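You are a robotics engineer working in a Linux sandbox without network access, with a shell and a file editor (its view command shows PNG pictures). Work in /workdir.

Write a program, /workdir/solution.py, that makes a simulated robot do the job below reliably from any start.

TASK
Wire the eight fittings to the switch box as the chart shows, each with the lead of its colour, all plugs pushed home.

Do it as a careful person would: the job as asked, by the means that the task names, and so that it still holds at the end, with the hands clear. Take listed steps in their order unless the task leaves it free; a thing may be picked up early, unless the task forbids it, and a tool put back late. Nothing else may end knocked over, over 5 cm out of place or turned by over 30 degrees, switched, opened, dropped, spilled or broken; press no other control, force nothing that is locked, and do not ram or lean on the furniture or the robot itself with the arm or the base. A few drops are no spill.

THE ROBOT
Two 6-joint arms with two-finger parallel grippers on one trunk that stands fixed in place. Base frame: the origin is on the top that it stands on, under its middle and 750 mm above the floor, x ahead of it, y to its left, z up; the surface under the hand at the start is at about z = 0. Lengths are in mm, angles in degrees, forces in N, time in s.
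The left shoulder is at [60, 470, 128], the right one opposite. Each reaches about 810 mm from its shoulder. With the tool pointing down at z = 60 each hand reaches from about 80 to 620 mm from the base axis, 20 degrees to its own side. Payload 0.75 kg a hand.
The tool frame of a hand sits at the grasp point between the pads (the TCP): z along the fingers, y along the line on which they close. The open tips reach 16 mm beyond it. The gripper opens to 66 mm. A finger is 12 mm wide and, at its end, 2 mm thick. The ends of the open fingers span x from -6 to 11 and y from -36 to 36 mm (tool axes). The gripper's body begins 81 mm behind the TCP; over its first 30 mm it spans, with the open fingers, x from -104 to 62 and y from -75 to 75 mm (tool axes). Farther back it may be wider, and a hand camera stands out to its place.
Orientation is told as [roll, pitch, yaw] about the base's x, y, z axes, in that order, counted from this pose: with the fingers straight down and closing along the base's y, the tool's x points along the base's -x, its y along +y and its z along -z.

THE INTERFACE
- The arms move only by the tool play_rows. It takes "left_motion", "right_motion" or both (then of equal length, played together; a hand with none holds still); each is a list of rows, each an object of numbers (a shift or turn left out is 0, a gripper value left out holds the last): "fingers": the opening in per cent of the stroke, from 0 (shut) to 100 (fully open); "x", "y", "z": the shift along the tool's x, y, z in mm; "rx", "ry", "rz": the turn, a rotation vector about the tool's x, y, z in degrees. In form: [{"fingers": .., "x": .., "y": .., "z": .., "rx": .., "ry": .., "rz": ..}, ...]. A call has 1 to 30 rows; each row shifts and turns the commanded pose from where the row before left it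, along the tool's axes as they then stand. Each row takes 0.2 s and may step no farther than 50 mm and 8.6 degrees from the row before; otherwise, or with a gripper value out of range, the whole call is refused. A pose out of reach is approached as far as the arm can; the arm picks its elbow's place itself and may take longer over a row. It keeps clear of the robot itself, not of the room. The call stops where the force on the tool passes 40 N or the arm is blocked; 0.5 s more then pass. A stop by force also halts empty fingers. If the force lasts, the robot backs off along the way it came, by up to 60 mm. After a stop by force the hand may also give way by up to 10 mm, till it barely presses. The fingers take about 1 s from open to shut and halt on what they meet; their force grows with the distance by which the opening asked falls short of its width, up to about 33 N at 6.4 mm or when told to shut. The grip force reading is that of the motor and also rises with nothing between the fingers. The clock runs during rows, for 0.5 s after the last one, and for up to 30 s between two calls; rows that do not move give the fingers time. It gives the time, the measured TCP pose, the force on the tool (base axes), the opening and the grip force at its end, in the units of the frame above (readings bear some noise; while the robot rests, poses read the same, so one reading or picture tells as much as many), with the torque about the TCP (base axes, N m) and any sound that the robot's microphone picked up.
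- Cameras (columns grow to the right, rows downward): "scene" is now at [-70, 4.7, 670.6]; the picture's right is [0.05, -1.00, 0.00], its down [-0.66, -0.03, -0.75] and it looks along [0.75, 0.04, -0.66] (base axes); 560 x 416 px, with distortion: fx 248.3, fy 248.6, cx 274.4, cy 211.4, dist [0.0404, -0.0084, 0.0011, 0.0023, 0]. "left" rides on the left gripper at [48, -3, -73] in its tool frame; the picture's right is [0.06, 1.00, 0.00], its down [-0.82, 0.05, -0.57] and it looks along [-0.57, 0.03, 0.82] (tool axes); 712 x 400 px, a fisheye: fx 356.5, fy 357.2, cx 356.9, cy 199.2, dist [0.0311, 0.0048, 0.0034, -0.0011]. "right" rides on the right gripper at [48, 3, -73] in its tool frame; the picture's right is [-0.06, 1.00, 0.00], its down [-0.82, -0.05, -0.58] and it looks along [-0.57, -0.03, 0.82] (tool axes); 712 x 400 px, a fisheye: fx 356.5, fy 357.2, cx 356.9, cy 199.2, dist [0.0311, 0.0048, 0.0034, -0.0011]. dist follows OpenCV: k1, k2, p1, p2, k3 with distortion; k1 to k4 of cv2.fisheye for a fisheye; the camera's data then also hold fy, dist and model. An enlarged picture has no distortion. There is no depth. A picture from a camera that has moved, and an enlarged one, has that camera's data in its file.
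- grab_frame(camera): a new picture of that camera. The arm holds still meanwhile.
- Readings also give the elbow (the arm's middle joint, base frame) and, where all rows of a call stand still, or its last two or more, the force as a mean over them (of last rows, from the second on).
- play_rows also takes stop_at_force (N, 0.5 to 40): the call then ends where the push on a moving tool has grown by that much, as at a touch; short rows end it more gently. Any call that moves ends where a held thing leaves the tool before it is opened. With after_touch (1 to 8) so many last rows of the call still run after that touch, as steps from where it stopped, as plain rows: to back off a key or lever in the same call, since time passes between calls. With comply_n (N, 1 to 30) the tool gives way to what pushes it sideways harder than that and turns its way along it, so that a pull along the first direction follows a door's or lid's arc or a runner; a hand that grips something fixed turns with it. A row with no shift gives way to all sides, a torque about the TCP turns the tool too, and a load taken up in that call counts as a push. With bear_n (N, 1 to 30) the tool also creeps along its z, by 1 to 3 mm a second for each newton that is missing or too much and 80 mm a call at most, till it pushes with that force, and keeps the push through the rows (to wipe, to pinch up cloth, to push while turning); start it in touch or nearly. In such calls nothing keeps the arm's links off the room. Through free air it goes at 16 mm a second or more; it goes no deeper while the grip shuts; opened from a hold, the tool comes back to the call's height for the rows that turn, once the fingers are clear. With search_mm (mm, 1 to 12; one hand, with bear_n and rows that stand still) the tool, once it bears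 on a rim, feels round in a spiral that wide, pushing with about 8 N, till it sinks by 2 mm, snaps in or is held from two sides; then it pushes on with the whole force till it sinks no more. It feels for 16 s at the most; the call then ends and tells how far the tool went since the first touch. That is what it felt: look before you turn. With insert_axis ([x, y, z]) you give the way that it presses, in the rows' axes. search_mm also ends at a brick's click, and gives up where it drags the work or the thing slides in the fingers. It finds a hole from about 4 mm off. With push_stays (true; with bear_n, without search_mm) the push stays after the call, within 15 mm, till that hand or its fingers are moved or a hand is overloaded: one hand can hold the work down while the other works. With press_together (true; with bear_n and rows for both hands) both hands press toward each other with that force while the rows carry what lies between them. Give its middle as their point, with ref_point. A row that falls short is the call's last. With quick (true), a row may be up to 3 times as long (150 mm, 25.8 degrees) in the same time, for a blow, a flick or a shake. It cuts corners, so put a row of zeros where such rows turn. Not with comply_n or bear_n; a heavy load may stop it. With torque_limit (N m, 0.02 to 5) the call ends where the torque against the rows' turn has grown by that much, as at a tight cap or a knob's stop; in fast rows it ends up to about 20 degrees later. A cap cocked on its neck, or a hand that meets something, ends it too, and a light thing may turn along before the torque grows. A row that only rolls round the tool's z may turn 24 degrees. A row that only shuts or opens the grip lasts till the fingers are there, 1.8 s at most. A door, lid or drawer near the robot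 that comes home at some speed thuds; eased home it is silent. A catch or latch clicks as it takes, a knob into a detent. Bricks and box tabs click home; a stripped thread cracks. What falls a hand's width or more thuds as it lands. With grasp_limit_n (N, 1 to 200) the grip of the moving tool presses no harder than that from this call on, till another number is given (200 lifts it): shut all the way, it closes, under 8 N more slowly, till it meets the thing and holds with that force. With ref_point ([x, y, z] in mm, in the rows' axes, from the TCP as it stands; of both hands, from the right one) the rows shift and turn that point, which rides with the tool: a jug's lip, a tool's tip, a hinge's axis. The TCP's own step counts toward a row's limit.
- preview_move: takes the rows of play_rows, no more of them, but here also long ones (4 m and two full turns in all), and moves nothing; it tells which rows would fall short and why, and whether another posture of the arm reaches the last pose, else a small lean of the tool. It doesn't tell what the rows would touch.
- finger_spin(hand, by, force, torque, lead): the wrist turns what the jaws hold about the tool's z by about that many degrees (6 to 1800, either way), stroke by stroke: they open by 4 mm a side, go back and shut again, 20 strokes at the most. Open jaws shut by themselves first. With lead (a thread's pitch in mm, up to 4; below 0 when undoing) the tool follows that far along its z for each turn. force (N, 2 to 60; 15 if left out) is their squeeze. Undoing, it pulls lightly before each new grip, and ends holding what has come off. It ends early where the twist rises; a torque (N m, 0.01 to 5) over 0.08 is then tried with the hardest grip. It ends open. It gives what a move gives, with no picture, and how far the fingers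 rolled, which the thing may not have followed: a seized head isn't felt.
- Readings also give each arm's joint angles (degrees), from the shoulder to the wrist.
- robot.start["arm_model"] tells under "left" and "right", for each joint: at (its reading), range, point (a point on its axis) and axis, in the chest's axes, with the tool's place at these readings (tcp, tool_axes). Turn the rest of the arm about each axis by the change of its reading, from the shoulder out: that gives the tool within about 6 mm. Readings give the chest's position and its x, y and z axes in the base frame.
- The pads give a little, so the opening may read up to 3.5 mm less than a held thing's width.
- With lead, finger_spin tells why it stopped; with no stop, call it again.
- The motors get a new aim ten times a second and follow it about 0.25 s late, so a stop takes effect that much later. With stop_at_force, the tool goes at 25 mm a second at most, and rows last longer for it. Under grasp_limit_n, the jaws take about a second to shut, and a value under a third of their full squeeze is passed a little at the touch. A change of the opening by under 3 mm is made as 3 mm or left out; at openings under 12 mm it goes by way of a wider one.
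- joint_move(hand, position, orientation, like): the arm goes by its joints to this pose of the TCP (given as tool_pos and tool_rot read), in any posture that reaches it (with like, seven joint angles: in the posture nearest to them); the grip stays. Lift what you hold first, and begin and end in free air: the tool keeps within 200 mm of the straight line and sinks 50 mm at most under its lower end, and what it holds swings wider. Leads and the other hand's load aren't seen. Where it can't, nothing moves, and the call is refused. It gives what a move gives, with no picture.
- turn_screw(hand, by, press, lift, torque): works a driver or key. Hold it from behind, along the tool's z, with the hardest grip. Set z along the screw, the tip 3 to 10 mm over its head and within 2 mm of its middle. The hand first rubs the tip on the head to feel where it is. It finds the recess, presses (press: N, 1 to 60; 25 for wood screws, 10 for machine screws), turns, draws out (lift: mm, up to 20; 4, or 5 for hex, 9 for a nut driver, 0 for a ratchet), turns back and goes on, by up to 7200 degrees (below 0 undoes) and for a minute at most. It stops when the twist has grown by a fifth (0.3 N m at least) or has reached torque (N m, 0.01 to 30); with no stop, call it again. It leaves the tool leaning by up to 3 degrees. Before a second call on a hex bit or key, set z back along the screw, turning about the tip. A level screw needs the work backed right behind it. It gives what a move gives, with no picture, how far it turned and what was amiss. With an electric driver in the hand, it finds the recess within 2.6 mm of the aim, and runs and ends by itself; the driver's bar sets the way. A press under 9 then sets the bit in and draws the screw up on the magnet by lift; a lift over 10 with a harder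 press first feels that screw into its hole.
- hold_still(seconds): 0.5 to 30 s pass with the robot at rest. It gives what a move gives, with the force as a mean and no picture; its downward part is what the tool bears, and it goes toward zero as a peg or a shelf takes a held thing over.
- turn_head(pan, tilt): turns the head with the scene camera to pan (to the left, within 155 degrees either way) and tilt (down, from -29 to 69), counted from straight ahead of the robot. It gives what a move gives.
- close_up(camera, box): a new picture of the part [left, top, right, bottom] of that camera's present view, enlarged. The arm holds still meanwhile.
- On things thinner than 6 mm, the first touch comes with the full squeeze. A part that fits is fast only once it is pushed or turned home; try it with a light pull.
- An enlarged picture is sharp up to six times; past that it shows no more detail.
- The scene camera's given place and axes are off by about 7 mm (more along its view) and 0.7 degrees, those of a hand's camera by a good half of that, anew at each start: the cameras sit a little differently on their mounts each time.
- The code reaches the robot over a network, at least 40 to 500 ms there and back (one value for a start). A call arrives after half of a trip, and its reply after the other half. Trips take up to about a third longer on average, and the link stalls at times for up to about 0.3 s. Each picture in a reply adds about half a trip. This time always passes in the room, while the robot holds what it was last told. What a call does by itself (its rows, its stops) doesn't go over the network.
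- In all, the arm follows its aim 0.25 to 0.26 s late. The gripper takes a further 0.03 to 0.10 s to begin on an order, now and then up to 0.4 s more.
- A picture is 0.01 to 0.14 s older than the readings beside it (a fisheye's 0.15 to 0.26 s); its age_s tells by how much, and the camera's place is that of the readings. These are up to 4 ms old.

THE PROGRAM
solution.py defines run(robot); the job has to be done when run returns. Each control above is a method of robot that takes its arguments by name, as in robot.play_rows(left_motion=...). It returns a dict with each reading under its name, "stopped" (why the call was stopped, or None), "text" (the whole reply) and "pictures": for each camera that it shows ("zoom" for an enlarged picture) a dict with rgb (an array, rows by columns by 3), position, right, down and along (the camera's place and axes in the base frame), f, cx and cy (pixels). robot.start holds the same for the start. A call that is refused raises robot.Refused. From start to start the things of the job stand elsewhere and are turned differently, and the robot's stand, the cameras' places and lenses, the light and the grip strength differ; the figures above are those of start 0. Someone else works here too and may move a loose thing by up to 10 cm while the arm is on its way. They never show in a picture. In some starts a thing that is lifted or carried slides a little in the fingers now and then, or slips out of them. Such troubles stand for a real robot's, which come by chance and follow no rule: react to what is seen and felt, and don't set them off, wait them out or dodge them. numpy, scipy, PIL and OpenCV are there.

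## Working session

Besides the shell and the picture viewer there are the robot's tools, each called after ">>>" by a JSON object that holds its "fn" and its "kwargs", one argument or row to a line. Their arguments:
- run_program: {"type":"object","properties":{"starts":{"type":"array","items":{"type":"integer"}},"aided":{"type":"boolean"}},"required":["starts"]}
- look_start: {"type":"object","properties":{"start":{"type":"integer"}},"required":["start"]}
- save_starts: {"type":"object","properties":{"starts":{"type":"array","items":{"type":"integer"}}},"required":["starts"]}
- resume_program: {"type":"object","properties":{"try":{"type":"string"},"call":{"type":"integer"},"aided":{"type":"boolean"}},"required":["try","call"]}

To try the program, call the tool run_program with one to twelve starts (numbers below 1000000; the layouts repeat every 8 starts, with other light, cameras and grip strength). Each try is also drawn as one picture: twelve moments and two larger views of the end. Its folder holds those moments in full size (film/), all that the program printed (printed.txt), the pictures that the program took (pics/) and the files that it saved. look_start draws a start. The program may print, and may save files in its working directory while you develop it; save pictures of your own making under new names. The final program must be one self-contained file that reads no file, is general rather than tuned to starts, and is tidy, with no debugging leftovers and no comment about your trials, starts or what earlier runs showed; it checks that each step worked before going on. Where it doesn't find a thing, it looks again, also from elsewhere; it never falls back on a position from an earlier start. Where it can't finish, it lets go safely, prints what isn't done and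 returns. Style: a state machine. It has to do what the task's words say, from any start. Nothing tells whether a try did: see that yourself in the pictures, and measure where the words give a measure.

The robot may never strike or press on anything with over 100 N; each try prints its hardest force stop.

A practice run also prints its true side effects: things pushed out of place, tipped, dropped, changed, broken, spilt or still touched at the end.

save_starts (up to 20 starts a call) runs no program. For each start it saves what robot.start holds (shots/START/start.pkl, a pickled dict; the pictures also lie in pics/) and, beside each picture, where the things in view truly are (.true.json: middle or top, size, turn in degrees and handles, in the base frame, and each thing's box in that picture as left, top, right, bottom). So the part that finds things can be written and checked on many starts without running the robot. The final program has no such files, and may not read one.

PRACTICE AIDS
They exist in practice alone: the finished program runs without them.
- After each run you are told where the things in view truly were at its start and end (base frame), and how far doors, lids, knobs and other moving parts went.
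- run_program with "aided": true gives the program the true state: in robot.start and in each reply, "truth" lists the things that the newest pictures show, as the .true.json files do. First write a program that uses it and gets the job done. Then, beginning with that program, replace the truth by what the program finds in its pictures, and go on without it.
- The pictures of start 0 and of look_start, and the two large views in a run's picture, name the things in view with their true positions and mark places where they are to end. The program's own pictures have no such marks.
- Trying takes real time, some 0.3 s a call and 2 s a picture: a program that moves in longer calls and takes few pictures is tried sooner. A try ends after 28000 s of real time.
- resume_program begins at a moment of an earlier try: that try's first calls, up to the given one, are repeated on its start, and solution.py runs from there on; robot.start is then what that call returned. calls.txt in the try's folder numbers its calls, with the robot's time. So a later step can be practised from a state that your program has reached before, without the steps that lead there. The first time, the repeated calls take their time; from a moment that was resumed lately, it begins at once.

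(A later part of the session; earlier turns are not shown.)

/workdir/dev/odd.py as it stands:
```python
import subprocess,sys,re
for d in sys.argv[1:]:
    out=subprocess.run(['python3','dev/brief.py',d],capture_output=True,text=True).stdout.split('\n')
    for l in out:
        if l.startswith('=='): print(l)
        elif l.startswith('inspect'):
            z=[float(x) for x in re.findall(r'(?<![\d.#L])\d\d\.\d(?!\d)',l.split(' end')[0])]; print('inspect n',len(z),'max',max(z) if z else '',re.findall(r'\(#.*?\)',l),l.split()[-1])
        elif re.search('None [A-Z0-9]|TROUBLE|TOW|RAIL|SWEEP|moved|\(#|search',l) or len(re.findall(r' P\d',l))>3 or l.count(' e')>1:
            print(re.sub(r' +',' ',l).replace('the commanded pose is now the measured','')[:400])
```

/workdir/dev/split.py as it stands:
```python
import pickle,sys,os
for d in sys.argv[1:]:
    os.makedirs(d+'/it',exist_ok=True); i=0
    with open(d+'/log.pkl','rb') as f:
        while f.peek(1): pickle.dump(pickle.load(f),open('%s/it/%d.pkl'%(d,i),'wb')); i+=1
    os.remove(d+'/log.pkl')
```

>>> {"fn": "run_program", "kwargs": {
  "starts": [200,201,202,203,204,205,206,207,208,211,214,216]
}}

```text
start 200: the program ran to its end; ended at 1366 s after 831 calls; force stops 0; side effects: none; picture: runs/027_start200/film.png
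truly, at the start (base frame, mm): grey lead middle [551.0, -233.0, 21.0]; grey plug middle [567.0, -143.0, 31.0], turned -89.0 degrees; grey plug middle [532.0, -144.0, 31.0], turned -89.0 degrees; orange lead middle [412.0, -235.0, 21.0]; orange plug middle [427.0, -146.0, 31.0], turned -89.0 degrees; orange plug middle [392.0, -146.0, 31.0], turned -89.0 degrees; purple lead middle [621.0, -232.0, 21.0]; purple plug middle [637.0, -142.0, 31.0], turned -89.0 degrees; purple plug middle [602.0, -143.0, 31.0], turned -89.0 degrees; brown lead middle [481.0, -234.0, 21.0]; brown plug middle [497.0, -144.0, 31.0], turned -89.0 degrees; brown plug middle [462.0, -145.0, 31.0], turned -89.0 degrees; white lead middle [470.0, 428.0, 21.0]; white plug middle [489.0, 339.0, 31.0], turned 91.0 degrees; white plug middle [454.0, 338.0, 31.0], turned 91.0 degrees; red lead middle [610.0, 430.0, 21.0]
truly, at the end (base frame, mm): grey lead middle [488.0, -25.0, 45.0]; grey plug middle [399.0, -10.0, 44.0], turned -94.0 degrees; grey plug middle [601.0, 67.0, 43.0], turned -89.0 degrees; orange lead middle [518.0, -37.0, 43.0]; orange plug middle [467.0, -9.0, 44.0], turned -113.0 degrees; orange plug middle [539.0, 66.0, 44.0], turned -112.0 degrees; purple lead middle [457.0, -42.0, 47.0]; purple plug middle [421.0, 64.0, 44.0], turned -90.0 degrees; purple plug middle [539.0, -9.0, 44.0], turned -93.0 degrees; brown lead middle [508.0, -47.0, 40.0]; brown plug middle [605.0, -6.0, 43.0], turned -130.0 degrees; brown plug middle [482.0, 65.0, 43.0], turned -84.0 degrees; white lead middle [459.0, 243.0, 40.0]; white plug middle [537.0, 130.0, 43.0], turned 117.0 degrees; white plug middle [394.0, 202.0, 43.0], turned 109.0 degrees; red lead middle [533.0, 246.0, 48.0]

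start 201: the program ran to its end; ended at 1035 s after 674 calls; force stops 0; side effects: none; picture: runs/027_start201/film.png
truly, at the start (base frame, mm): grey lead middle [495.0, -306.0, 21.0]; grey plug middle [512.0, -217.0, 31.0], turned -90.0 degrees; grey plug middle [478.0, -217.0, 31.0], turned -90.0 degrees; orange lead middle [355.0, -306.0, 21.0]; orange plug middle [372.0, -217.0, 31.0], turned -90.0 degrees; orange plug middle [338.0, -217.0, 31.0], turned -90.0 degrees; purple lead middle [565.0, -306.0, 21.0]; purple plug middle [582.0, -217.0, 31.0], turned -90.0 degrees; purple plug middle [548.0, -217.0, 31.0], turned -90.0 degrees; brown lead middle [425.0, -306.0, 21.0]; brown plug middle [442.0, -217.0, 31.0], turned -90.0 degrees; brown plug middle [408.0, -217.0, 31.0], turned -90.0 degrees; white lead middle [425.0, 356.0, 21.0]; white plug middle [443.0, 267.0, 31.0], turned 90.0 degrees; white plug middle [407.0, 267.0, 31.0], turned 90.0 degrees; red lead middle [565.0, 356.0, 21.0]
truly, at the end (base frame, mm): grey lead middle [455.0, -117.0, 43.0]; grey plug middle [549.0, -7.0, 43.0], turned -96.0 degrees; grey plug middle [347.0, -81.0, 43.0], turned -93.0 degrees; orange lead middle [464.0, -110.0, 43.0]; orange plug middle [414.0, -81.0, 43.0], turned -118.0 degrees; orange plug middle [488.0, -7.0, 43.0], turned -113.0 degrees; purple lead middle [416.0, -112.0, 50.0]; purple plug middle [370.0, -8.0, 43.0], turned -90.0 degrees; purple plug middle [489.0, -81.0, 43.0], turned -70.0 degrees; brown lead middle [477.0, -123.0, 45.0]; brown plug middle [557.0, -81.0, 44.0], turned -93.0 degrees; brown plug middle [431.0, -7.0, 43.0], turned -81.0 degrees; white lead middle [412.0, 171.0, 40.0]; white plug middle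 [488.0, 57.0, 44.0], turned 112.0 degrees; white plug middle [345.0, 131.0, 43.0], turned 109.0 degrees; red lead middle [484.0, 173.0, 47.0]

start 202: the program ran to its end; ended at 1417 s after 949 calls; force stops 0; side effects: none; picture: runs/027_start202/film.png
truly, at the start (base frame, mm): grey lead middle [516.0, -280.0, 21.0]; grey plug middle [529.0, -190.0, 31.0], turned -87.0 degrees; grey plug middle [494.0, -192.0, 31.0], turned -87.0 degrees; orange lead middle [376.0, -286.0, 21.0]; orange plug middle [389.0, -196.0, 31.0], turned -87.0 degrees; orange plug middle [354.0, -198.0, 31.0], turned -87.0 degrees; purple lead middle [586.0, -277.0, 21.0]; purple plug middle [599.0, -187.0, 31.0], turned -87.0 degrees; purple plug middle [564.0, -188.0, 31.0], turned -87.0 degrees; brown lead middle [446.0, -283.0, 21.0]; brown plug middle [459.0, -193.0, 31.0], turned -87.0 degrees; brown plug middle [424.0, -195.0, 31.0], turned -87.0 degrees; white lead middle [415.0, 378.0, 21.0]; white plug middle [437.0, 289.0, 31.0], turned 93.0 degrees; white plug middle [402.0, 288.0, 31.0], turned 93.0 degrees; red lead middle [555.0, 385.0, 21.0]
truly, at the end (base frame, mm): grey lead middle [467.0, -93.0, 43.0]; grey plug middle [556.0, 20.0, 44.0], turned -93.0 degrees; grey plug middle [357.0, -63.0, 43.0], turned -91.0 degrees; orange lead middle [475.0, -86.0, 43.0]; orange plug middle [424.0, -59.0, 43.0], turned -115.0 degrees; orange plug middle [494.0, 18.0, 43.0], turned -111.0 degrees; purple lead middle [428.0, -90.0, 49.0]; purple plug middle [377.0, 12.0, 43.0], turned -86.0 degrees; purple plug middle [499.0, -56.0, 44.0], turned -69.0 degrees; brown lead middle [490.0, -98.0, 45.0]; brown plug middle [567.0, -52.0, 44.0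], turned -89.0 degrees; brown plug middle [438.0, 15.0, 44.0], turned -79.0 degrees; white lead middle [410.0, 193.0, 40.0]; white plug middle [491.0, 82.0, 43.0], turned 115.0 degrees; white plug middle [345.0, 149.0, 43.0], turned 112.0 degrees; red lead middle [486.0, 199.0, 47.0]
carry: the left hand was stopped on its way
stand: the yellow plug for BLOWER is not seen in the hand
grasp: the yellow plug for 4 cannot be taken as it lies

start 203: the program ran to its end; ended at 1233 s after 731 calls; force stops 0; side effects: none; picture: runs/027_start203/film.png
truly, at the start (base frame, mm): grey lead middle [503.0, -299.0, 21.0]; grey plug middle [519.0, -209.0, 31.0], turned -89.0 degrees; grey plug middle [484.0, -210.0, 31.0], turned -89.0 degrees; orange lead middle [363.0, -301.0, 21.0]; orange plug middle [379.0, -212.0, 31.0], turned -89.0 degrees; orange plug middle [344.0, -212.0, 31.0], turned -89.0 degrees; purple lead middle [573.0, -298.0, 21.0]; purple plug middle [589.0, -208.0, 31.0], turned -89.0 degrees; purple plug middle [554.0, -209.0, 31.0], turned -89.0 degrees; brown lead middle [433.0, -300.0, 21.0]; brown plug middle [449.0, -211.0, 31.0], turned -89.0 degrees; brown plug middle [414.0, -211.0, 31.0], turned -89.0 degrees; white lead middle [421.0, 362.0, 21.0]; white plug middle [440.0, 272.0, 31.0], turned 91.0 degrees; white plug middle [405.0, 272.0, 31.0], turned 91.0 degrees; red lead middle [561.0, 364.0, 21.0]
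truly, at the end (base frame, mm): grey lead middle [459.0, -110.0, 44.0]; grey plug middle [552.0, 1.0, 44.0], turned -96.0 degrees; grey plug middle [350.0, -77.0, 43.0], turned -93.0 degrees; orange lead middle [476.0, -103.0, 44.0]; orange plug middle [419.0, -76.0, 43.0], turned -104.0 degrees; orange plug middle [490.0, 0.0, 43.0], turned -112.0 degrees; purple lead middle [414.0, -106.0, 49.0]; purple plug middle [373.0, -2.0, 44.0], turned -88.0 degrees; purple plug middle [492.0, -74.0, 44.0], turned -82.0 degrees; brown lead middle [487.0, -117.0, 46.0]; brown plug middle [562.0, -72.0, 44.0], turned -80.0 degrees; brown plug middle [434.0, -2.0, 43.0], turned -80.0 degrees; white lead middle [412.0, 177.0, 40.0]; white plug middle [489.0, 64.0, 44.0], turned 113.0 degrees; white plug middle [345.0, 135.0, 43.0], turned 109.0 degrees; red lead middle [483.0, 180.0, 47.0]

start 204: the program ran to its end; ended at 1356 s after 847 calls; force stops 0; side effects: none; picture: runs/027_start204/film.png
truly, at the start (base frame, mm): grey lead middle [495.0, -306.0, 21.0]; grey plug middle [512.0, -217.0, 31.0], turned -90.0 degrees; grey plug middle [478.0, -217.0, 31.0], turned -90.0 degrees; orange lead middle [355.0, -306.0, 21.0]; orange plug middle [372.0, -217.0, 31.0], turned -90.0 degrees; orange plug middle [338.0, -217.0, 31.0], turned -90.0 degrees; purple lead middle [565.0, -306.0, 21.0]; purple plug middle [582.0, -217.0, 31.0], turned -90.0 degrees; purple plug middle [548.0, -217.0, 31.0], turned -90.0 degrees; brown lead middle [425.0, -306.0, 21.0]; brown plug middle [442.0, -217.0, 31.0], turned -90.0 degrees; brown plug middle [408.0, -217.0, 31.0], turned -90.0 degrees; white lead middle [425.0, 356.0, 21.0]; white plug middle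 [443.0, 267.0, 31.0], turned 90.0 degrees; white plug middle [407.0, 267.0, 31.0], turned 90.0 degrees; red lead middle [565.0, 356.0, 21.0]
truly, at the end (base frame, mm): grey lead middle [456.0, -117.0, 43.0]; grey plug middle [549.0, -7.0, 43.0], turned -98.0 degrees; grey plug middle [347.0, -81.0, 44.0], turned -93.0 degrees; orange lead middle [466.0, -109.0, 43.0]; orange plug middle [414.0, -81.0, 43.0], turned -117.0 degrees; orange plug middle [488.0, -7.0, 43.0], turned -113.0 degrees; purple lead middle [416.0, -112.0, 49.0]; purple plug middle [370.0, -8.0, 43.0], turned -88.0 degrees; purple plug middle [489.0, -81.0, 44.0], turned -71.0 degrees; brown lead middle [482.0, -123.0, 46.0]; brown plug middle [558.0, -80.0, 44.0], turned -81.0 degrees; brown plug middle [431.0, -7.0, 43.0], turned -80.0 degrees; white lead middle [412.0, 172.0, 41.0]; white plug middle [488.0, 57.0, 43.0], turned 112.0 degrees; white plug middle [345.0, 131.0, 43.0], turned 109.0 degrees; red lead middle [485.0, 173.0, 47.0]

start 205: the program ran to its end; ended at 1008 s after 696 calls; force stops 0; side effects: none; picture: runs/027_start205/film.png
truly, at the start (base frame, mm): grey lead middle [495.0, -306.0, 21.0]; grey plug middle [512.0, -217.0, 31.0], turned -90.0 degrees; grey plug middle [478.0, -217.0, 31.0], turned -90.0 degrees; orange lead middle [355.0, -306.0, 21.0]; orange plug middle [372.0, -217.0, 31.0], turned -90.0 degrees; orange plug middle [338.0, -217.0, 31.0], turned -90.0 degrees; purple lead middle [565.0, -306.0, 21.0]; purple plug middle [582.0, -217.0, 31.0], turned -90.0 degrees; purple plug middle [548.0, -217.0, 31.0], turned -90.0 degrees; brown lead middle [425.0, -306.0, 21.0]; brown plug middle [442.0, -217.0, 31.0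], turned -90.0 degrees; brown plug middle [408.0, -217.0, 31.0], turned -90.0 degrees; white lead middle [425.0, 356.0, 21.0]; white plug middle [443.0, 267.0, 31.0], turned 90.0 degrees; white plug middle [407.0, 267.0, 31.0], turned 90.0 degrees; red lead middle [565.0, 356.0, 21.0]
truly, at the end (base frame, mm): grey lead middle [456.0, -116.0, 43.0]; grey plug middle [549.0, -7.0, 44.0], turned -96.0 degrees; grey plug middle [347.0, -81.0, 44.0], turned -95.0 degrees; orange lead middle [464.0, -110.0, 43.0]; orange plug middle [414.0, -81.0, 43.0], turned -117.0 degrees; orange plug middle [488.0, -7.0, 43.0], turned -113.0 degrees; purple lead middle [417.0, -112.0, 49.0]; purple plug middle [370.0, -7.0, 43.0], turned -88.0 degrees; purple plug middle [489.0, -81.0, 43.0], turned -71.0 degrees; brown lead middle [477.0, -123.0, 45.0]; brown plug middle [557.0, -80.0, 45.0], turned -94.0 degrees; brown plug middle [431.0, -7.0, 43.0], turned -80.0 degrees; white lead middle [412.0, 172.0, 40.0]; white plug middle [488.0, 57.0, 43.0], turned 112.0 degrees; white plug middle [345.0, 131.0, 43.0], turned 109.0 degrees; red lead middle [483.0, 173.0, 47.0]

start 206: the program ran to its end; ended at 1057 s after 662 calls; force stops 0; side effects: none; picture: runs/027_start206/film.png
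truly, at the start (base frame, mm): grey lead middle [507.0, -321.0, 21.0]; grey plug middle [523.0, -231.0, 31.0], turned -89.0 degrees; grey plug middle [488.0, -232.0, 31.0], turned -89.0 degrees; orange lead middle [367.0, -323.0, 21.0]; orange plug middle [383.0, -233.0, 31.0], turned -89.0 degrees; orange plug middle [348.0, -234.0, 31.0], turned -89.0 degrees; purple lead middle [577.0, -319.0, 21.0]; purple plug middle [593.0, -230.0, 31.0], turned -89.0 degrees; purple plug middle [558.0, -230.0, 31.0], turned -89.0 degrees; brown lead middle [437.0, -321.0, 21.0]; brown plug middle [453.0, -232.0, 31.0], turned -89.0 degrees; brown plug middle [418.0, -233.0, 31.0], turned -89.0 degrees; white lead middle [425.0, 340.0, 21.0]; white plug middle [444.0, 251.0, 31.0], turned 91.0 degrees; white plug middle [409.0, 250.0, 31.0], turned 91.0 degrees; red lead middle [566.0, 343.0, 21.0]
truly, at the end (base frame, mm): grey lead middle [464.0, -132.0, 43.0]; grey plug middle [556.0, -21.0, 44.0], turned -95.0 degrees; grey plug middle [355.0, -99.0, 43.0], turned -93.0 degrees; orange lead middle [472.0, -126.0, 43.0]; orange plug middle [422.0, -97.0, 43.0], turned -116.0 degrees; orange plug middle [494.0, -22.0, 44.0], turned -111.0 degrees; purple lead middle [425.0, -128.0, 49.0]; purple plug middle [377.0, -24.0, 43.0], turned -87.0 degrees; purple plug middle [497.0, -96.0, 43.0], turned -69.0 degrees; brown lead middle [484.0, -138.0, 45.0]; brown plug middle [565.0, -94.0, 44.0], turned -92.0 degrees; brown plug middle [438.0, -23.0, 43.0], turned -81.0 degrees; white lead middle [415.0, 155.0, 40.0]; white plug middle [493.0, 42.0, 43.0], turned 116.0 degrees; white plug middle [349.0, 114.0, 43.0], turned 110.0 degrees; red lead middle [488.0, 158.0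, 47.0]

start 207: the program ran to its end; ended at 2403 s after 1209 calls; force stops 2, the hardest at 46 N; side effects: none; picture: runs/027_start207/film.png
truly, at the start (base frame, mm): grey lead middle [508.0, -281.0, 21.0]; grey plug middle [523.0, -191.0, 31.0], turned -89.0 degrees; grey plug middle [488.0, -192.0, 31.0], turned -89.0 degrees; orange lead middle [368.0, -283.0, 21.0]; orange plug middle [383.0, -194.0, 31.0], turned -89.0 degrees; orange plug middle [348.0, -195.0, 31.0], turned -89.0 degrees; purple lead middle [578.0, -280.0, 21.0]; purple plug middle [593.0, -190.0, 31.0], turned -89.0 degrees; purple plug middle [558.0, -191.0, 31.0], turned -89.0 degrees; brown lead middle [438.0, -282.0, 21.0]; brown plug middle [453.0, -193.0, 31.0], turned -89.0 degrees; brown plug middle [418.0, -193.0, 31.0], turned -89.0 degrees; white lead middle [425.0, 380.0, 21.0]; white plug middle [445.0, 290.0, 31.0], turned 91.0 degrees; white plug middle [410.0, 290.0, 31.0], turned 91.0 degrees; red lead middle [566.0, 382.0, 21.0]
truly, at the end (base frame, mm): grey lead middle [470.0, -91.0, 42.0]; grey plug middle [559.0, 21.0, 44.0], turned -103.0 degrees; grey plug middle [360.0, -57.0, 44.0], turned -89.0 degrees; orange lead middle [462.0, -86.0, 44.0]; orange plug middle [427.0, -56.0, 43.0], turned -107.0 degrees; orange plug middle [498.0, 20.0, 43.0], turned -111.0 degrees; purple lead middle [425.0, -89.0, 47.0]; purple plug middle [381.0, 17.0, 43.0], turned -86.0 degrees; purple plug middle [501.0, -54.0, 43.0], turned -78.0 degrees; brown lead middle [444.0, -134.0, 36.0]; brown plug middle [479.0, -216.0, 21.0], turned 177.0 degrees; brown plug middle [442.0, 19.0, 44.0], turned -79.0 degrees; white lead middle [418.0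, 197.0, 40.0]; white plug middle [497.0, 84.0, 43.0], turned 114.0 degrees; white plug middle [352.0, 155.0, 43.0], turned 110.0 degrees; red lead middle [493.0, 201.0, 44.0]
grasp: the brown plug for BILGE PUMP cannot be taken as it lies
stand: the brown plug for BILGE PUMP is not seen in the hand
grasp: the fingers did not close on the brown plug for BILGE PUMP
grasp: the fingers did not close on the brown plug for BILGE PUMP
locate: the right arm cannot reach that far
grasp: the fingers did not close on the brown plug for BILGE PUMP
grasp: the fingers did not close on the brown plug for BILGE PUMP
grasp: the fingers did not close on the brown plug for BILGE PUMP
grasp: the fingers did not close on the brown plug for BILGE PUMP
search: the brown plug for BILGE PUMP is not to be found
not done: the brown plug for BILGE PUMP is not home

start 208: the program ran to its end; ended at 1311 s after 787 calls; force stops 0; side effects: none; picture: runs/027_start208/film.png
truly, at the start (base frame, mm): grey lead middle [551.0, -233.0, 21.0]; grey plug middle [567.0, -143.0, 31.0], turned -89.0 degrees; grey plug middle [532.0, -144.0, 31.0], turned -89.0 degrees; orange lead middle [412.0, -235.0, 21.0]; orange plug middle [427.0, -146.0, 31.0], turned -89.0 degrees; orange plug middle [392.0, -146.0, 31.0], turned -89.0 degrees; purple lead middle [621.0, -232.0, 21.0]; purple plug middle [637.0, -142.0, 31.0], turned -89.0 degrees; purple plug middle [602.0, -143.0, 31.0], turned -89.0 degrees; brown lead middle [481.0, -234.0, 21.0]; brown plug middle [497.0, -144.0, 31.0], turned -89.0 degrees; brown plug middle [462.0, -145.0, 31.0], turned -89.0 degrees; white lead middle [470.0, 428.0, 21.0]; white plug middle [489.0, 339.0, 31.0], turned 91.0 degrees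; white plug middle [454.0, 338.0, 31.0], turned 91.0 degrees; red lead middle [610.0, 430.0, 21.0]
truly, at the end (base frame, mm): grey lead middle [485.0, -24.0, 45.0]; grey plug middle [399.0, -11.0, 44.0], turned -94.0 degrees; grey plug middle [601.0, 66.0, 43.0], turned -91.0 degrees; orange lead middle [516.0, -37.0, 44.0]; orange plug middle [467.0, -9.0, 44.0], turned -118.0 degrees; orange plug middle [539.0, 66.0, 44.0], turned -112.0 degrees; purple lead middle [458.0, -42.0, 48.0]; purple plug middle [422.0, 63.0, 44.0], turned -89.0 degrees; purple plug middle [539.0, -9.0, 45.0], turned -93.0 degrees; brown lead middle [527.0, -53.0, 39.0]; brown plug middle [606.0, -7.0, 43.0], turned -117.0 degrees; brown plug middle [482.0, 64.0, 43.0], turned -82.0 degrees; white lead middle [460.0, 243.0, 41.0]; white plug middle [538.0, 130.0, 43.0], turned 113.0 degrees; white plug middle [394.0, 201.0, 43.0], turned 113.0 degrees; red lead middle [532.0, 246.0, 47.0]

start 211: the program ran to its end; ended at 1040 s after 730 calls; force stops 0; side effects: none; picture: runs/027_start211/film.png
truly, at the start (base frame, mm): grey lead middle [503.0, -299.0, 21.0]; grey plug middle [519.0, -209.0, 31.0], turned -89.0 degrees; grey plug middle [484.0, -210.0, 31.0], turned -89.0 degrees; orange lead middle [363.0, -301.0, 21.0]; orange plug middle [379.0, -212.0, 31.0], turned -89.0 degrees; orange plug middle [344.0, -212.0, 31.0], turned -89.0 degrees; purple lead middle [573.0, -298.0, 21.0]; purple plug middle [589.0, -208.0, 31.0], turned -89.0 degrees; purple plug middle [554.0, -209.0, 31.0], turned -89.0 degrees; brown lead middle [433.0, -300.0, 21.0]; brown plug middle [449.0, -211.0, 31.0], turned -89.0 degrees; brown plug middle [414.0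, -211.0, 31.0], turned -89.0 degrees; white lead middle [421.0, 362.0, 21.0]; white plug middle [440.0, 272.0, 31.0], turned 91.0 degrees; white plug middle [405.0, 272.0, 31.0], turned 91.0 degrees; red lead middle [561.0, 364.0, 21.0]
truly, at the end (base frame, mm): grey lead middle [461.0, -110.0, 43.0]; grey plug middle [552.0, 1.0, 44.0], turned -95.0 degrees; grey plug middle [351.0, -77.0, 44.0], turned -93.0 degrees; orange lead middle [468.0, -104.0, 43.0]; orange plug middle [418.0, -75.0, 43.0], turned -116.0 degrees; orange plug middle [490.0, 0.0, 43.0], turned -112.0 degrees; purple lead middle [421.0, -107.0, 49.0]; purple plug middle [373.0, -3.0, 43.0], turned -87.0 degrees; purple plug middle [493.0, -74.0, 43.0], turned -70.0 degrees; brown lead middle [487.0, -117.0, 46.0]; brown plug middle [562.0, -73.0, 44.0], turned -80.0 degrees; brown plug middle [434.0, -2.0, 43.0], turned -80.0 degrees; white lead middle [412.0, 177.0, 41.0]; white plug middle [489.0, 64.0, 44.0], turned 113.0 degrees; white plug middle [345.0, 135.0, 44.0], turned 111.0 degrees; red lead middle [483.0, 179.0, 48.0]

start 214: the program ran to its end; ended at 944 s after 644 calls; force stops 0; side effects: none; picture: runs/027_start214/film.png
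truly, at the start (base frame, mm): grey lead middle [507.0, -321.0, 21.0]; grey plug middle [523.0, -231.0, 31.0], turned -89.0 degrees; grey plug middle [488.0, -232.0, 31.0], turned -89.0 degrees; orange lead middle [367.0, -323.0, 21.0]; orange plug middle [383.0, -233.0, 31.0], turned -89.0 degrees; orange plug middle [348.0, -234.0, 31.0], turned -89.0 degrees; purple lead middle [577.0, -319.0, 21.0]; purple plug middle [593.0, -230.0, 31.0], turned -89.0 degrees; purple plug middle [558.0, -230.0, 31.0], turned -89.0 degrees; brown lead middle [437.0, -321.0, 21.0]; brown plug middle [453.0, -232.0, 31.0], turned -89.0 degrees; brown plug middle [418.0, -233.0, 31.0], turned -89.0 degrees; white lead middle [425.0, 340.0, 21.0]; white plug middle [444.0, 251.0, 31.0], turned 91.0 degrees; white plug middle [409.0, 250.0, 31.0], turned 91.0 degrees; red lead middle [566.0, 343.0, 21.0]
truly, at the end (base frame, mm): grey lead middle [465.0, -132.0, 43.0]; grey plug middle [556.0, -21.0, 44.0], turned -96.0 degrees; grey plug middle [355.0, -98.0, 44.0], turned -93.0 degrees; orange lead middle [473.0, -125.0, 43.0]; orange plug middle [422.0, -97.0, 43.0], turned -116.0 degrees; orange plug middle [494.0, -22.0, 43.0], turned -112.0 degrees; purple lead middle [425.0, -128.0, 50.0]; purple plug middle [377.0, -24.0, 43.0], turned -87.0 degrees; purple plug middle [497.0, -96.0, 43.0], turned -69.0 degrees; brown lead middle [486.0, -138.0, 45.0]; brown plug middle [565.0, -94.0, 44.0], turned -92.0 degrees; brown plug middle [438.0, -23.0, 43.0], turned -79.0 degrees; white lead middle [415.0, 156.0, 40.0]; white plug middle [493.0, 42.0, 44.0], turned 115.0 degrees; white plug middle [349.0, 114.0, 43.0], turned 110.0 degrees; red lead middle [487.0, 159.0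, 47.0]

start 216: the program ran to its end; ended at 1235 s after 875 calls; force stops 0; side effects: none; picture: runs/027_start216/film.png
truly, at the start (base frame, mm): grey lead middle [551.0, -233.0, 21.0]; grey plug middle [567.0, -143.0, 31.0], turned -89.0 degrees; grey plug middle [532.0, -144.0, 31.0], turned -89.0 degrees; orange lead middle [412.0, -235.0, 21.0]; orange plug middle [427.0, -146.0, 31.0], turned -89.0 degrees; orange plug middle [392.0, -146.0, 31.0], turned -89.0 degrees; purple lead middle [621.0, -232.0, 21.0]; purple plug middle [637.0, -142.0, 31.0], turned -89.0 degrees; purple plug middle [602.0, -143.0, 31.0], turned -89.0 degrees; brown lead middle [481.0, -234.0, 21.0]; brown plug middle [497.0, -144.0, 31.0], turned -89.0 degrees; brown plug middle [462.0, -145.0, 31.0], turned -89.0 degrees; white lead middle [470.0, 428.0, 21.0]; white plug middle [489.0, 339.0, 31.0], turned 91.0 degrees; white plug middle [454.0, 338.0, 31.0], turned 91.0 degrees; red lead middle [610.0, 430.0, 21.0]
truly, at the end (base frame, mm): grey lead middle [484.0, -23.0, 45.0]; grey plug middle [397.0, -12.0, 44.0], turned -93.0 degrees; grey plug middle [599.0, 65.0, 43.0], turned -89.0 degrees; orange lead middle [515.0, -39.0, 43.0]; orange plug middle [464.0, -11.0, 44.0], turned -116.0 degrees; orange plug middle [537.0, 64.0, 44.0], turned -113.0 degrees; purple lead middle [461.0, -43.0, 48.0]; purple plug middle [420.0, 62.0, 43.0], turned -88.0 degrees; purple plug middle [538.0, -10.0, 44.0], turned -84.0 degrees; brown lead middle [510.0, -51.0, 40.0]; brown plug middle [604.0, -8.0, 43.0], turned -119.0 degrees; brown plug middle [480.0, 63.0, 43.0], turned -84.0 degrees; white lead middle [458.0, 242.0, 41.0]; white plug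 middle [535.0, 128.0, 43.0], turned 116.0 degrees; white plug middle [392.0, 200.0, 43.0], turned 111.0 degrees; red lead middle [531.0, 245.0, 47.0]
```

```bash
cd /workdir; python3 dev/split.py runs/027_start* >/dev/null 2>&1; python3 -W ignore dev/odd.py runs/027_start* | cut -c1-420
```

```text
== runs/027_start200
548.1 BROWN (-1, 3) BILGE PUMP R #77 0.87 z24 l0 b-90 c14.4 t-45 e-130/-66 k0.8 P6 z42.6/l3 P13 P14 * P16 z36.2 z36.2
1000.4 PURPLE (-1, 6) SOUNDER R #132 0.95 z24 l0 b-91 c4.5 t-35 e-94/-66 k0.3 P11 z41.2 P16 P19 P19 z39.8 P-0 e-94/-66 SWEEP k0.4 P12 z41.0 P18 P24 P22 z39.1 P0 e-94/-66 SWEEP k1.4 k1.8 k1.3 P8 z43.2 P13 * P16 z37.0 z36.8
inspect n 16 max 37.4 [] 1359.6
== runs/027_start201
671.5 GREY (-1, 5) 7 R #99 0.81 z25 l1 b-171 c3.6 t-35 (#101 carry moved 1mm 7deg) e-94 k0.4 P10 z41.5 * P16 z36.2 z36.3
inspect n 16 max 37.4 [] 1028.9
== runs/027_start202
153.7 YELLOW (1, 5) BLOWER L #28 0.97 z25 l0 b90 c1.3 t-20 !! 172.2 stopped in row 6 (left hand): the held thing left the tool;  on TROUBLE the left hand was stopped on its way
179.5 YELLOW None BLOWER L #32 0.65 z46 l125 b82 #33 0.64 z46 l125 b84 c47.6 t80 (#34 lift 0.64) (#35 lift 0.63) (#36 carry 0.61) (#37 carry 0.60) e125/66 RAIL(1, 3) l40 z35.9/l40 (#38 stand 0.64) z36.3/l40 (#39 stand 0.63) k1.6 z20.8/l15 (#40 stand 0.38) z23.5/l14 (#41 stand 0.41) TROUBLE the yellow plug for BLOWER is not seen in the hand
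262.3 YELLOW None BLOWER L #44 0.61 z36 l98 b114 COL0.42BROWN #45 0.63 z34 l91 b113 c40.7 t80 (#46 lift 0.57) (#47 lift 0.55) (#48 carry 0.58) (#49 carry 0.60) e133/66 RAIL(1, 5) l30 z37.0/l31 (#50 stand 0.63) z43.5/l34 (#51 stand 0.55) k1.1 z26.7/l6 (#52 stand 0.56) z28.2/l7 (#53 stand 0.57) (#54 lift 0.58) (#55 lift 0.57) (#56 carry 0.55) (#57 carry 0.52) e113/66 RAIL(1, 2) l0 z38.6 (#58 stand 0
352.0 YELLOW (1, 2) BLOWER L #62 0.28 z33 l33 b121 #63 0.21 z29 l20 b-143 COL0.66BROWN #64 0.22 z32 l20 b123 #66 0.64 z32 l97 b115 #67 0.79 z32 l91 b117 c42.3 t70 (#68 lift moved 6mm 7deg) e117/66 RAIL(1, 2) l20 z39.0/l20 k1.1 z26.1/l6
478.7 YELLOW (1, 4) 4 L #79 0.20 z34 l28 b177 #80 0.19 z30 l34 b-4 COL0.66BROWN #81 0.17 z28 l13 b-145 COL0.67BROWN #83 0.87 z20 l58 b-7 noway TROUBLE the yellow plug for 4 cannot be taken as it lies
515.7 YELLOW BLOWER BLOWER L #85 0.96 z37 l0 b75 c1.6 t-20 !! 528.2 None ['heard: pop'] P-1 TOW e74/66 k0.7 P12 z41.2 * P16 z36.6 z36.9
search 593.3 YELLOW None 4 L [95]S[([15,381,36])] #97 0.85 z20 l61 b-47 c11.9 t-50 e81 k1.2 P13 z40.8 * P18 z36.4 z39.3/l4 z39.7/l4
693.2 YELLOW 4 4 L #106 0.92 z39 l1 b106 #107 0.84 z39 l0 b106 c4.4 t-40 P-10 !! 721.1 None ['heard: pop'] P-2 (#109 lift 0.69) (#111 carry 0.68) e78 k0.2 P10 z41.1 (#115 enter 0.71) * P16 z36.3 z34.5/l5 (#118 release 0.62) z35.8 (#119 release 0.62)
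inspect n 16 max 37.4 [] 1411.9
== runs/027_start203
578.1 BROWN (-1, 3) BILGE PUMP R #75 0.89 z24 l0 b-89 c3.6 t-30 e-82/-66 k0.3 P6 z42.0 P14 P18 * P16 z36.4 z36.3
639.7 BROWN (-1, 2) 3 R #82 0.87 z26 l11 b-12 #83 0.84 z26 l10 b-11 c1.1 t-15 e-80 k1.0 P10 z41.4/l5 e-80 k0.3 P7 z41.0 * P15 z36.3 z36.4
906.3 ORANGE (-1, 0) 5 R #116 0.87 z26 l1 b-23 c1.7 t-25 e-113 k1.1 P11 z40.3 P20 P19 P21 z40.1/l5 P-1 e-113 SWEEP k0.4 P11 z41.2 * P16 z36.2 z36.3
inspect n 16 max 37.4 [] 1226.4
== runs/027_start204
118.7 WHITE (1, 3) 6 L #19 0.96 z26 l13 b162 #20 0.84 z26 l14 b162 COL0.17GREY c0.6 t-15 e111 k1.4 k1.1 P10 z41.8/l5 e111 k0.8 P10 z41.5 * P15 z36.5 z36.5
584.3 BROWN (-1, 3) BILGE PUMP R #79 0.91 z24 l0 b-90 c3.3 t-30 e-82/-66 k0.9 P7 z43.0 P16 P16 P16 z40.4 P-1 e-82/-66 SWEEP k0.6 P8 z41.5 * P14 z36.3 z36.3
897.9 ORANGE (-1, 1) HORN R #118 0.98 z25 l0 b-90 c0.0 t0 e-118 k1.0 P10 z41.3/l3 P18 P20 P20 z40.8/l7 P-1 e-118 SWEEP k0.8 P9 z41.5 * P14 z36.0 z37.9
1027.1 ORANGE (-1, 0) 5 R #133 0.94 z25 l0 b-20 c1.7 t-25 e-113 k0.7 P11 z41.2 P19 P23 P22 z40.5/l10 (#138 seat moved 3mm 9deg) P-2 e-113 SWEEP k0.6 P8 z41.7 * P15 z36.3 z36.4
inspect n 16 max 37.3 [] 1350.5
== runs/027_start205
inspect n 16 max 37.3 [] 1002.3
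== runs/027_start206
inspect n 16 max 37.3 [] 1050.9
== runs/027_start207
515.9 BROWN (-1, 3) BILGE PUMP R #75 0.91 z25 l0 b-90 c4.4 t-35 e-82/-66 k0.7 P10 z41.9 P14 P17 * P17 z37.9 z37.8/l3
939.1 PURPLE (-1, 7) 1 R #130 0.98 z25 l0 b-162 c0.6 t-15 (#132 carry moved 1mm 9deg) e-88 e-88 k0.5 P9 z41.3 P15 * P16 z36.0 z36.3
1024.8 BROWN BILGE PUMP BILGE PUMP R #144 0.88 z38 l4 b-82 #145 0.87 z38 l4 b-81 c5.0 t-35 !! 1048.0 None ['heard: pop'] P-1 e-166/-66 RAIL(-1, 3) l0 z40.0 k1.1 z26.2
search 1105.2 BROWN None BILGE PUMP R [155]S[([15,-263,36]),([-30,-191,36])] #157 0.81 z31 l124 b31 noway TROUBLE the brown plug for BILGE PUMP cannot be taken as it lies
1150.8 BROWN 3 3 R #159 0.97 z36 l0 b-81 c1.7 t-25 !! 1167.1 None ['heard: pop'] P-1 (#160 lift moved 6mm 2deg) TOW e-80 k1.1 P10 z41.2 * P15 z36.2 z36.3
search 1253.7 BROWN None BILGE PUMP R [169]S[([-50,-365,36])] #171 0.87 z20 l61 b108 c13.8 t50 e-14/-66 RAIL(-1, 2) l10 z40.2/l10 k0.1 z25.1/l9
search 1370.6 BROWN None BILGE PUMP R [182]S[([-44,-169,36]),([-32,-190,36]),([-14,-164,36])] #184 0.35 z47 l101 b-152 COL0.51GREY #186 0.39 z26 l83 b-61 COL0.45GREY #187 0.38 z35 l53 b-35 COL0.53GREY [188]S[([-63,-271,36])] #190 0.68 z25 l108 b-10 #191 0.64 z28 l106 b-12 c46.9 t80 (#192 lift moved 4mm 2deg) e-164/-66 RAIL(-1, 4) l30 z37.7/l30 k0.5 z34.1/l11 (#195 stand 0.45) z26.3/l6 (#196 stand 
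1538.4 BROWN None BILGE PUMP R #199 0.82 z32 l58 b-129 c20.7 t30 TROUBLE the fingers did not close on the brown plug for BILGE PUMP
1586.0 BROWN None BILGE PUMP R #202 0.86 z31 l60 b-122 c24.8 t-40 !! 1617.1 None ['heard: pop'] TROUBLE the fingers did not close on the brown plug for BILGE PUMP
1629.7 BROWN None BILGE PUMP R TROUBLE the right arm cannot reach that far
1636.8 BROWN None BILGE PUMP R #206 0.82 z31 l66 b-114 c33.2 t60 TROUBLE the fingers did not close on the brown plug for BILGE PUMP
1674.5 BROWN None BILGE PUMP R #209 0.80 z21 l58 b-94 c17.6 t-40 !! 1698.8 stopped in row 4 (right hand): the force on the tool passed its limit at 41 N (the readings are from TROUBLE the fingers did not close on the brown plug for BILGE PUMP
1709.6 BROWN None BILGE PUMP R #212 0.84 z20 l58 b-89 c33.0 t40 !! 1739.7 stopped in row 1 (right hand): the force on the tool passed its limit at 46 N (the readings are from TROUBLE the fingers did not close on the brown plug for BILGE PUMP
1750.5 BROWN None BILGE PUMP R #215 0.42 z33 l110 b-11 #216 0.75 z21 l63 b-92 c16.2 t50 TROUBLE the fingers did not close on the brown plug for BILGE PUMP
search 1831.0 BROWN None BILGE PUMP R [221]S[([-19,-208,36]),([-13,-211,36]),([-6,-163,36])] #223 0.51 z18 l12 b-28 #224 0.48 z3 l26 b-44 [225]S[([-21,-200,36]),([-15,-212,36]),([-6,-162,36])] [226]S[([-23,-197,36]),([-45,-174,36]),([-3,-163,36])] #228 0.53 z1 l27 b-52 #229 0.30 z50 l146 b36 [230]S[] [231]S[([-29,-204,36]),([-20,-213,36])] [232]S[] [233]S[([-65,-177,36])] #235 0.36 z90 l75 b93 #23
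2133.2 BROWN 3 3 R #243 0.98 z36 l0 b-81 c1.7 t-25 !! 2150.9 None ['heard: pop'] P-1 TOW e-80 k2.3 k0.7 P12 z41.1/l3 * P14 z36.5/l3 z36.3/l3
inspect n 27 max 45.5 ['(#255 0.24)', '(#256 0.23)', '(#257 0.19)'] 2396.8
== runs/027_start208
77.3 WHITE (1, 2) STERN LIGHT L #13 0.97 z26 l1 b90 c0.0 t0 e110 k0.9 P10 z41.3/l3 P22 P23 P24 z40.5/l7 P-0 e110 SWEEP k0.4 P11 z41.0 * P16 z36.3 z37.7
327.4 YELLOW (1, 4) 4 L #44 0.96 z27 l16 b15 #45 0.92 z27 l16 b15 c1.1 t0 (#47 carry moved 0mm 7deg) e78 k0.7 P11 z40.6 * P18 z36.3 z37.9
390.0 BLUE (1, 1) CAMERA L #53 0.98 z25 l0 b90 c0.0 t0 e62 k1.0 P6 z44.2 e62 k0.2 P14 z40.6 * P17 z36.4 z36.7
1002.8 ORANGE (-1, 0) 5 R #132 0.78 z26 l10 b-18 #133 0.64 z25 l8 b-17 c7.2 t-45 (#134 lift moved 5mm 6deg) e-17/-112 RAIL(-1, 0) l0 z38.7 k0.7 z25.4
inspect n 16 max 37.7 [] 1304.9
== runs/027_start211
69.1 WHITE (1, 2) STERN LIGHT L #13 0.94 z25 l1 b90 c0.0 t0 (#14 lift moved 1mm 9deg) e110 k0.4 P11 z41.3 * P17 z36.5 z37.3
108.7 WHITE (1, 3) 6 L #20 0.93 z26 l12 b161 #21 0.74 z26 l14 b161 c0.6 t-15 e111 k1.1 P16 z40.8/l4 P22 P23 P22 z40.1/l6 (#26 seat moved 4mm 3deg) P-2 e111 SWEEP k0.4 P9 z41.5 P15 * P18 z37.0 z37.0
232.2 YELLOW (1, 5) BLOWER L #37 0.97 z25 l0 b90 c2.1 t-20 e86/66 k0.8 * P12 z36.6 P18 P22 P22 z36.4 z37.2
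438.1 RED (1, 6) RADIO L #68 0.95 z24 l0 b90 c0.0 t0 e110 k2.5 k0.6 P10 z41.5/l5 e110 k0.6 P10 z41.3 * P16 z36.4 z37.0
inspect n 17 max 39.1 ['(#165 0.64)'] 1034.8
== runs/027_start214
inspect n 16 max 37.4 [] 938.5
== runs/027_start216
478.4 BROWN (-1, 3) BILGE PUMP R #77 0.91 z25 l0 b-90 c15.3 t-45 (#78 lift moved 4mm 2deg) e-118/-66 k1.2 P10 z43.0/l9 (#81 enter moved 2mm 8deg) (#83 carry 0.69) (#84 carry 0.65) e-70 RAIL(-1, 3) l0 e-130/-66 k0.3 P8 z41.9/l3 P14 P17 P18 z39.4/l6 P-15 P-3 e-70 RAIL(-1, 3) l0 z38.4 k0.8 z27.5
889.0 ORANGE (-1, 0) 5 R #138 0.67 z27 l12 b-23 #139 0.86 z26 l10 b-21 c7.0 t-45 e-113 k1.2 P11 z42.2/l6 e-116 k0.3 P8 z43.0 P16 P18 P20 z38.8/l7 P-16 P-1 e-113 SWEEP k0.7 P8 z41.8 * P14 z36.7/l3 z36.6/l3
inspect n 16 max 37.8 [] 1229.3
```

```bash
cd /workdir; awk '/^[a-z_]+ t /{t=$3} t>=515&&t<=545 || t>=1015&&t<=1110' runs/027_start207/log.txt | grep -v "marks\|trim\|sink" | cut -c1-190; awk '/^[a-z_]+ t /{t=$3} t>=1530&&t<=1800' runs/027_start207/log.txt | grep -v "marks\|sink\|^plan\|^recover\|^locate" | cut -c1-150
```

```text
locate t 515.9 BROWN (-1, 3) -> BILGE PUMP right
    [75] plug 0.91 [ -18.  -235.    24.6] [-0.2 -0.2] standing lean 0 boot -90 col 0.10 
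grasp t 519.7
    way right 4.4 [  0. -35. 160.] h 15
    grip t 527.6 [ -18.  -236.9   46.3] [ -0.3 -35.3  70.4] F [0.4, 1.3, 2.1] w 12.6 12.6
lift t 527.6
    [76] plug 0.86 [ -18.1 -236.4   40.4] [0.5 0.1] held lean 0 boot -92 off [ 0.5  0.5 -0.2] [-0.5 -0.2 -1.6] hold [-0.3  0.1 14. ] 35
carry t 529.8
    [77] plug 0.88 [  99.6 -102.    79.4] [-0.1  0.2] held lean 0 boot -82 off [ 0.1  0.  -0.1] [ 0.1 -0.1 -0.3] hold [-0.3  0.1 14.1] 35
    end BILGE PUMP boot -82 lean 0 want -66 spare 23
enter t 534.8
    [78] plug 0.86 [ 96.2 -99.8  48.2] [0.  0.2] held lean 0 boot -82 off [0. 0. 0.] [ 0.1 -0.   0.2] hold [-0.3  0.1 14.1] 35
    land [ 0.2 -0.7  1.2]
    press t 555.3 [  96.4 -101.5   64. ] [ -0.8 -34.9  80.7] F [3.0, 2.0, 9.7] w 12.4 1.0 cmd 9 tip [  96.8 -100.3   32.5]
    [79] plug 0.87 [  96.7 -100.    41.9] [-0.5  0.4] held lean 1 boot -82 off [-0.  0.  0.] [ 0.3  0.2 -0.3] hold [-0.4  0.2 14.1] 35
inspect t 1016.8
check t 1016.8
    [142] plug 0.89 [ 96.5 -99.3  38.2] [-0.2  4.1] standing lean 4 boot -82 col 0.15 
    [143] plug 0.87 [ 96.3 -99.7  38.6] [-0.1  4.1] standing lean 4 boot -81 col 0.10 
plan t 1024.8
    way right 5.0 [  0. -35. 150.] h 15
    way left 7.2 [  0. -45.  20.] h 15
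locate t 1024.8 BROWN BILGE PUMP -> BILGE PUMP right
    [144] plug 0.88 [ 96.6 -99.4  38.1] [-0.2  4.2] standing lean 4 boot -82 col 0.15 
    [145] plug 0.87 [ 96.6 -99.4  38.2] [-0.1  4.1] standing lean 4 boot -81 col 0.09 
grasp t 1034.8
    way right 5.0 [  0. -35. 150.] h 15
    grip t 1045.1 [ 96.1 -99.1  56.5] [ -2.4 -31.1  70.1] F [-2.0, -0.3, 0.3] w 12.8 12.8
lift t 1045.1
    !! 1048.0 None ['heard: pop']
    press t 1048.0 [101.4 -93.8  85.7] [ -4.  -33.2  70.7] F [-1.0, -0.1, -1.2] w 12.6 1.0 cmd -8 tip [102.8 -94.   58. ]
    [146] plug 0.85 [105.1 -93.6  76.3] [-3.7  1.6] held lean 4 boot -87 off [ 0.  -0.   0.3] [ 1.   0.9 -4.7] hold [-0.8  0.5 10.1] 34
carry t 1051.0
    [147] plug 0.89 [ -18.  -232.7  103.9] [-0.3 -0.2] held lean 0 boot -168 off [ 0.2 -0.  -0.2] [ 0.1 -0.1 -1.4] hold [-0.9  0.6 10.3] 34
    end (-1, 3) boot -166 lean 0 want -66 spare 182
stand t 1056.7
    [148] plug 0.89 [ -18.1 -235.    40. ] [-0.1 -0. ] held lean 0 boot -166 off [ 0.  0. -0.] [ 0.   0.  -0.4] hold [-1.   0.5 10.3] 34
    land [-1.  -0.5 -5.7]
    [149] plug 0.86 [ -15.9 -234.2   26.2] [0.4 0.3] held lean 0 boot -166 off [-1.7 -0.4  2.2] [ 0.2 -0.4  0.2] hold [-1.1  0.6 10.2] 34
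release t 1073.6
    grip t 1076.3 [ -16.5 -235.3   42.7] [ -0.6 -33.2  -9.1] F [-4.5, -2.5, 7.1] w 25.0 25.0
plan t 1078.7
    way right 4.4 [  0. -30. 150.] h 15
    way left none
locate t 1078.7 BROWN (-1, 3) -> BILGE PUMP right
    [150] plug 0.30 [ -18.3 -234.    29.5] [ 9.5 38.1] standing lean 43 boot 46 col 0.17 
    [151] plug 0.26 [ -17.5 -235.2   34.4] [ 2.9 45. ] standing lean 52 boot 19 col 0.11 
    [152] plug 0.19 [ -17.7 -233.2   35. ] [ 6.4 28.9] standing lean 31 boot 27 col 0.26 
    [154] plug 0.22 [ -23.6 -223.2   54. ] [12.4 51.6] loose lean 68 boot 175 col 0.40 
search t 1105.2 BROWN None -> BILGE PUMP right
    [155] sightings [array([  15.5, -263.1,   36.3]), array([ -30. , -191.6,   36.3])]
    [157] plug 0.81 [  13.3 -253.1   31.4] [ 28.7 -37.6] loose lean 124 boot 31 col 0.20 
    way right 4.4 [  0. -30. 150.] h 15
    way left none
    [199] plug 0.82 [  10.7 -226.3   31.8] [-40.4  27. ] loose lean 58 boot -129 col 0.16 
    way right 20.7 [  0.  30. 165.] h 18
    way left none
grasp t 1544.9
    way right 20.7 [  0.  30. 165.] h 18
    trim t 1563.6 [  -6.  -190.7   76.8] [-55.5  -4.3  19.8] F [-1.2, 4.7, 2.0] w 27.5 1.8
    trim t 1573.9 [ -12.8 -203.6   80.6] [-58.4  -5.1  19.4] F [-2.2, 11.9, 0.7] w 27.5 14.1
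    grip t 1575.7 [ -12.5 -204.2   81.5] [-58.6  -5.3  19.3] F [-2.8, 12.7, 1.9] w 0.0 0.0
  TROUBLE the fingers did not close on the brown plug for BILGE PUMP
    grip t 1578.9 [ -12.9 -203.9   81.5] [-58.8  -5.2  19.3] F [-0.5, 12.1, 6.9] w 28.1 28.1
    way right 20.7 [  0.  30. 165.] h 18
    way left none
    [202] plug 0.86 [   8.4 -224.    31.3] [-43.3  24.7] loose lean 60 boot -122 col 0.16 
    way right 24.8 [  0. -40. -30.] h 15
    way left none
grasp t 1592.5
    way right 24.8 [  0. -40. -30.] h 15
    trim t 1610.2 [  -9.7 -194.7   63.8] [  47.     3.9 -170.3] F [-3.3, -1.7, 0.6] w 28.1 1.0
    !! 1617.1 None ['heard: pop']
    trim t 1620.3 [  -6.2 -217.8   60. ] [  48.3    4.5 -170.5] F [-1.8, -1.3, 4.7] w 27.5 5.3
    grip t 1622.1 [  -6.3 -217.1   58. ] [  47.8    4.2 -170.4] F [-1.5, -2.4, 2.5] w 0.0 0.0
  TROUBLE the fingers did not close on the brown plug for BILGE PUMP
    grip t 1625.4 [  -6.3 -214.4   58.3] [  47.8    4.6 -169.7] F [1.2, 2.7, 5.9] w 27.7 27.7
    way right 24.8 [  0. -40. -30.] h 15
    way left none
  TROUBLE the right arm cannot reach that far
    grip t 1633.5 [ -12.4 -226.4  151.2] [ 38.9  10.4 169.3] F [2.3, 1.6, -0.7] w 28.1 28.1
    way right 24.8 [  0. -40. -30.] h 15
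    way left none
    [206] plug 0.82 [   5.1 -216.9   31.1] [-48.5  20.1] loose lean 66 boot -114 col 0.15 
    way right 33.2 [ 0. 60. 60.] h 21
    way left none
grasp t 1645.2
    way right 33.2 [ 0. 60. 60.] h 21
    trim t 1658.3 [ -19.4 -223.6   65.3] [ 29.8  -1.9 -38.6] F [0.1, 0.3, 1.7] w 28.1 0.7
    trim t 1661.9 [ -12.1 -214.4   50.4] [ 30.3  -1.5 -38.6] F [-0.8, -1.4, 1.0] w 28.1 0.7
    grip t 1663.7 [ -11.8 -212.6   50.5] [ 30.6  -1.8 -38.6] F [-0.4, -0.6, -0.5] w 0.0 0.0
  TROUBLE the fingers did not close on the brown plug for BILGE PUMP
    grip t 1666.8 [ -12.7 -212.8   50.2] [ 30.4  -1.6 -38.7] F [-0.5, 0.4, 0.1] w 28.1 28.1
    way right 33.2 [ 0. 60. 60.] h 21
    way left none
    [209] plug 0.80 [  -0.  -207.8   20.6] [-47.   11.5] loose lean 58 boot -94 col 0.18 
    way right 17.6 [   0.  -40. -150.] h 17
    way left none
grasp t 1682.2
    way right 17.6 [   0.  -40. -150.] h 17
    trim t 1695.3 [ -27.3 -215.7   55.1] [-34.7   8.  134.8] F [1.0, 0.4, 1.4] w 28.1 1.2
    !! 1698.8 stopped in row 4 (right hand): the force on the tool passed its limit at 41 N (the readings are from after the stop); the commanded pose
    trim t 1698.8 [ -21.2 -210.6   47.9] [-35.4   6.5 133.1] F [-5.8, -3.2, 5.7] w 28.2 4.9
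    grip t 1700.5 [ -21.4 -210.6   48.1] [-35.4   6.4 133. ] F [-0.6, 0.1, 0.0] w 0.0 0.0
  TROUBLE the fingers did not close on the brown plug for BILGE PUMP
    grip t 1703.7 [ -19.3 -211.1   49.1] [-35.9   6.8 132.9] F [1.3, 0.7, 0.9] w 27.9 27.9
    way right 17.6 [   0.  -40. -150.] h 17
    way left none
    [212] plug 0.84 [   0.7 -205.4   19.8] [-48.1   6.8] loose lean 58 boot -89 col 0.13 
    way right 33.0 [ 0. 40. 45.] h 21
    way left none
grasp t 1716.2
    way right 33.0 [ 0. 40. 45.] h 21
    trim t 1728.6 [ -20.3 -215.7   60.5] [ 24.8 -13.5 -30.3] F [0.7, -1.2, 0.7] w 28.1 1.2
    trim t 1738.6 [ -14.3 -211.8   48.4] [ 27.9  -7.9 -36.9] F [-17.3, -21.7, 20.1] w 30.4 5.7
    !! 1739.7 stopped in row 1 (right hand): the force on the tool passed its limit at 46 N (the readings are from after the stop); the commanded pose
    grip t 1739.7 [ -14.6 -213.8   46.3] [ 27.8  -7.1 -37.7] F [1.5, 2.3, 1.9] w 25.7 25.7
  TROUBLE the fingers did not close on the brown plug for BILGE PUMP
    grip t 1742.3 [ -14.7 -213.5   46.9] [ 27.8  -7.7 -37.3] F [1.8, 2.0, 0.6] w 28.7 28.7
    way right 33.0 [ 0. 40. 45.] h 21
    way left none
    [215] plug 0.42 [  -2.5 -193.9   32.6] [-34.4 -41.3] loose lean 110 boot -11 col 0.26 
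    [216] plug 0.75 [   5.7 -202.2   20.6] [-50.2   9.3] loose lean 63 boot -92 col 0.10 
    way right 16.2 [ 0. 50. 30.] h 17
    way left none
grasp t 1770.2
    way right 16.2 [ 0. 50. 30.] h 17
    trim t 1789.4 [ -18.1 -218.2   56.2] [ 36.4  -4.2 -36.4] F [-1.3, -0.4, 1.3] w 28.1 1.5
    trim t 1799.2 [ -10.1 -203.2   38.1] [ 33.5  -9.9 -28.6] F [0.2, 4.6, 3.2] w 27.0 2.6
    grip t 1801.0 [  -8.8 -204.5   39.6] [ 33.5 -10.  -28.8] F [2.0, 4.4, 2.1] w 2.4 2.4
  TROUBLE the fingers did not close on the brown plug for BILGE PUMP
```

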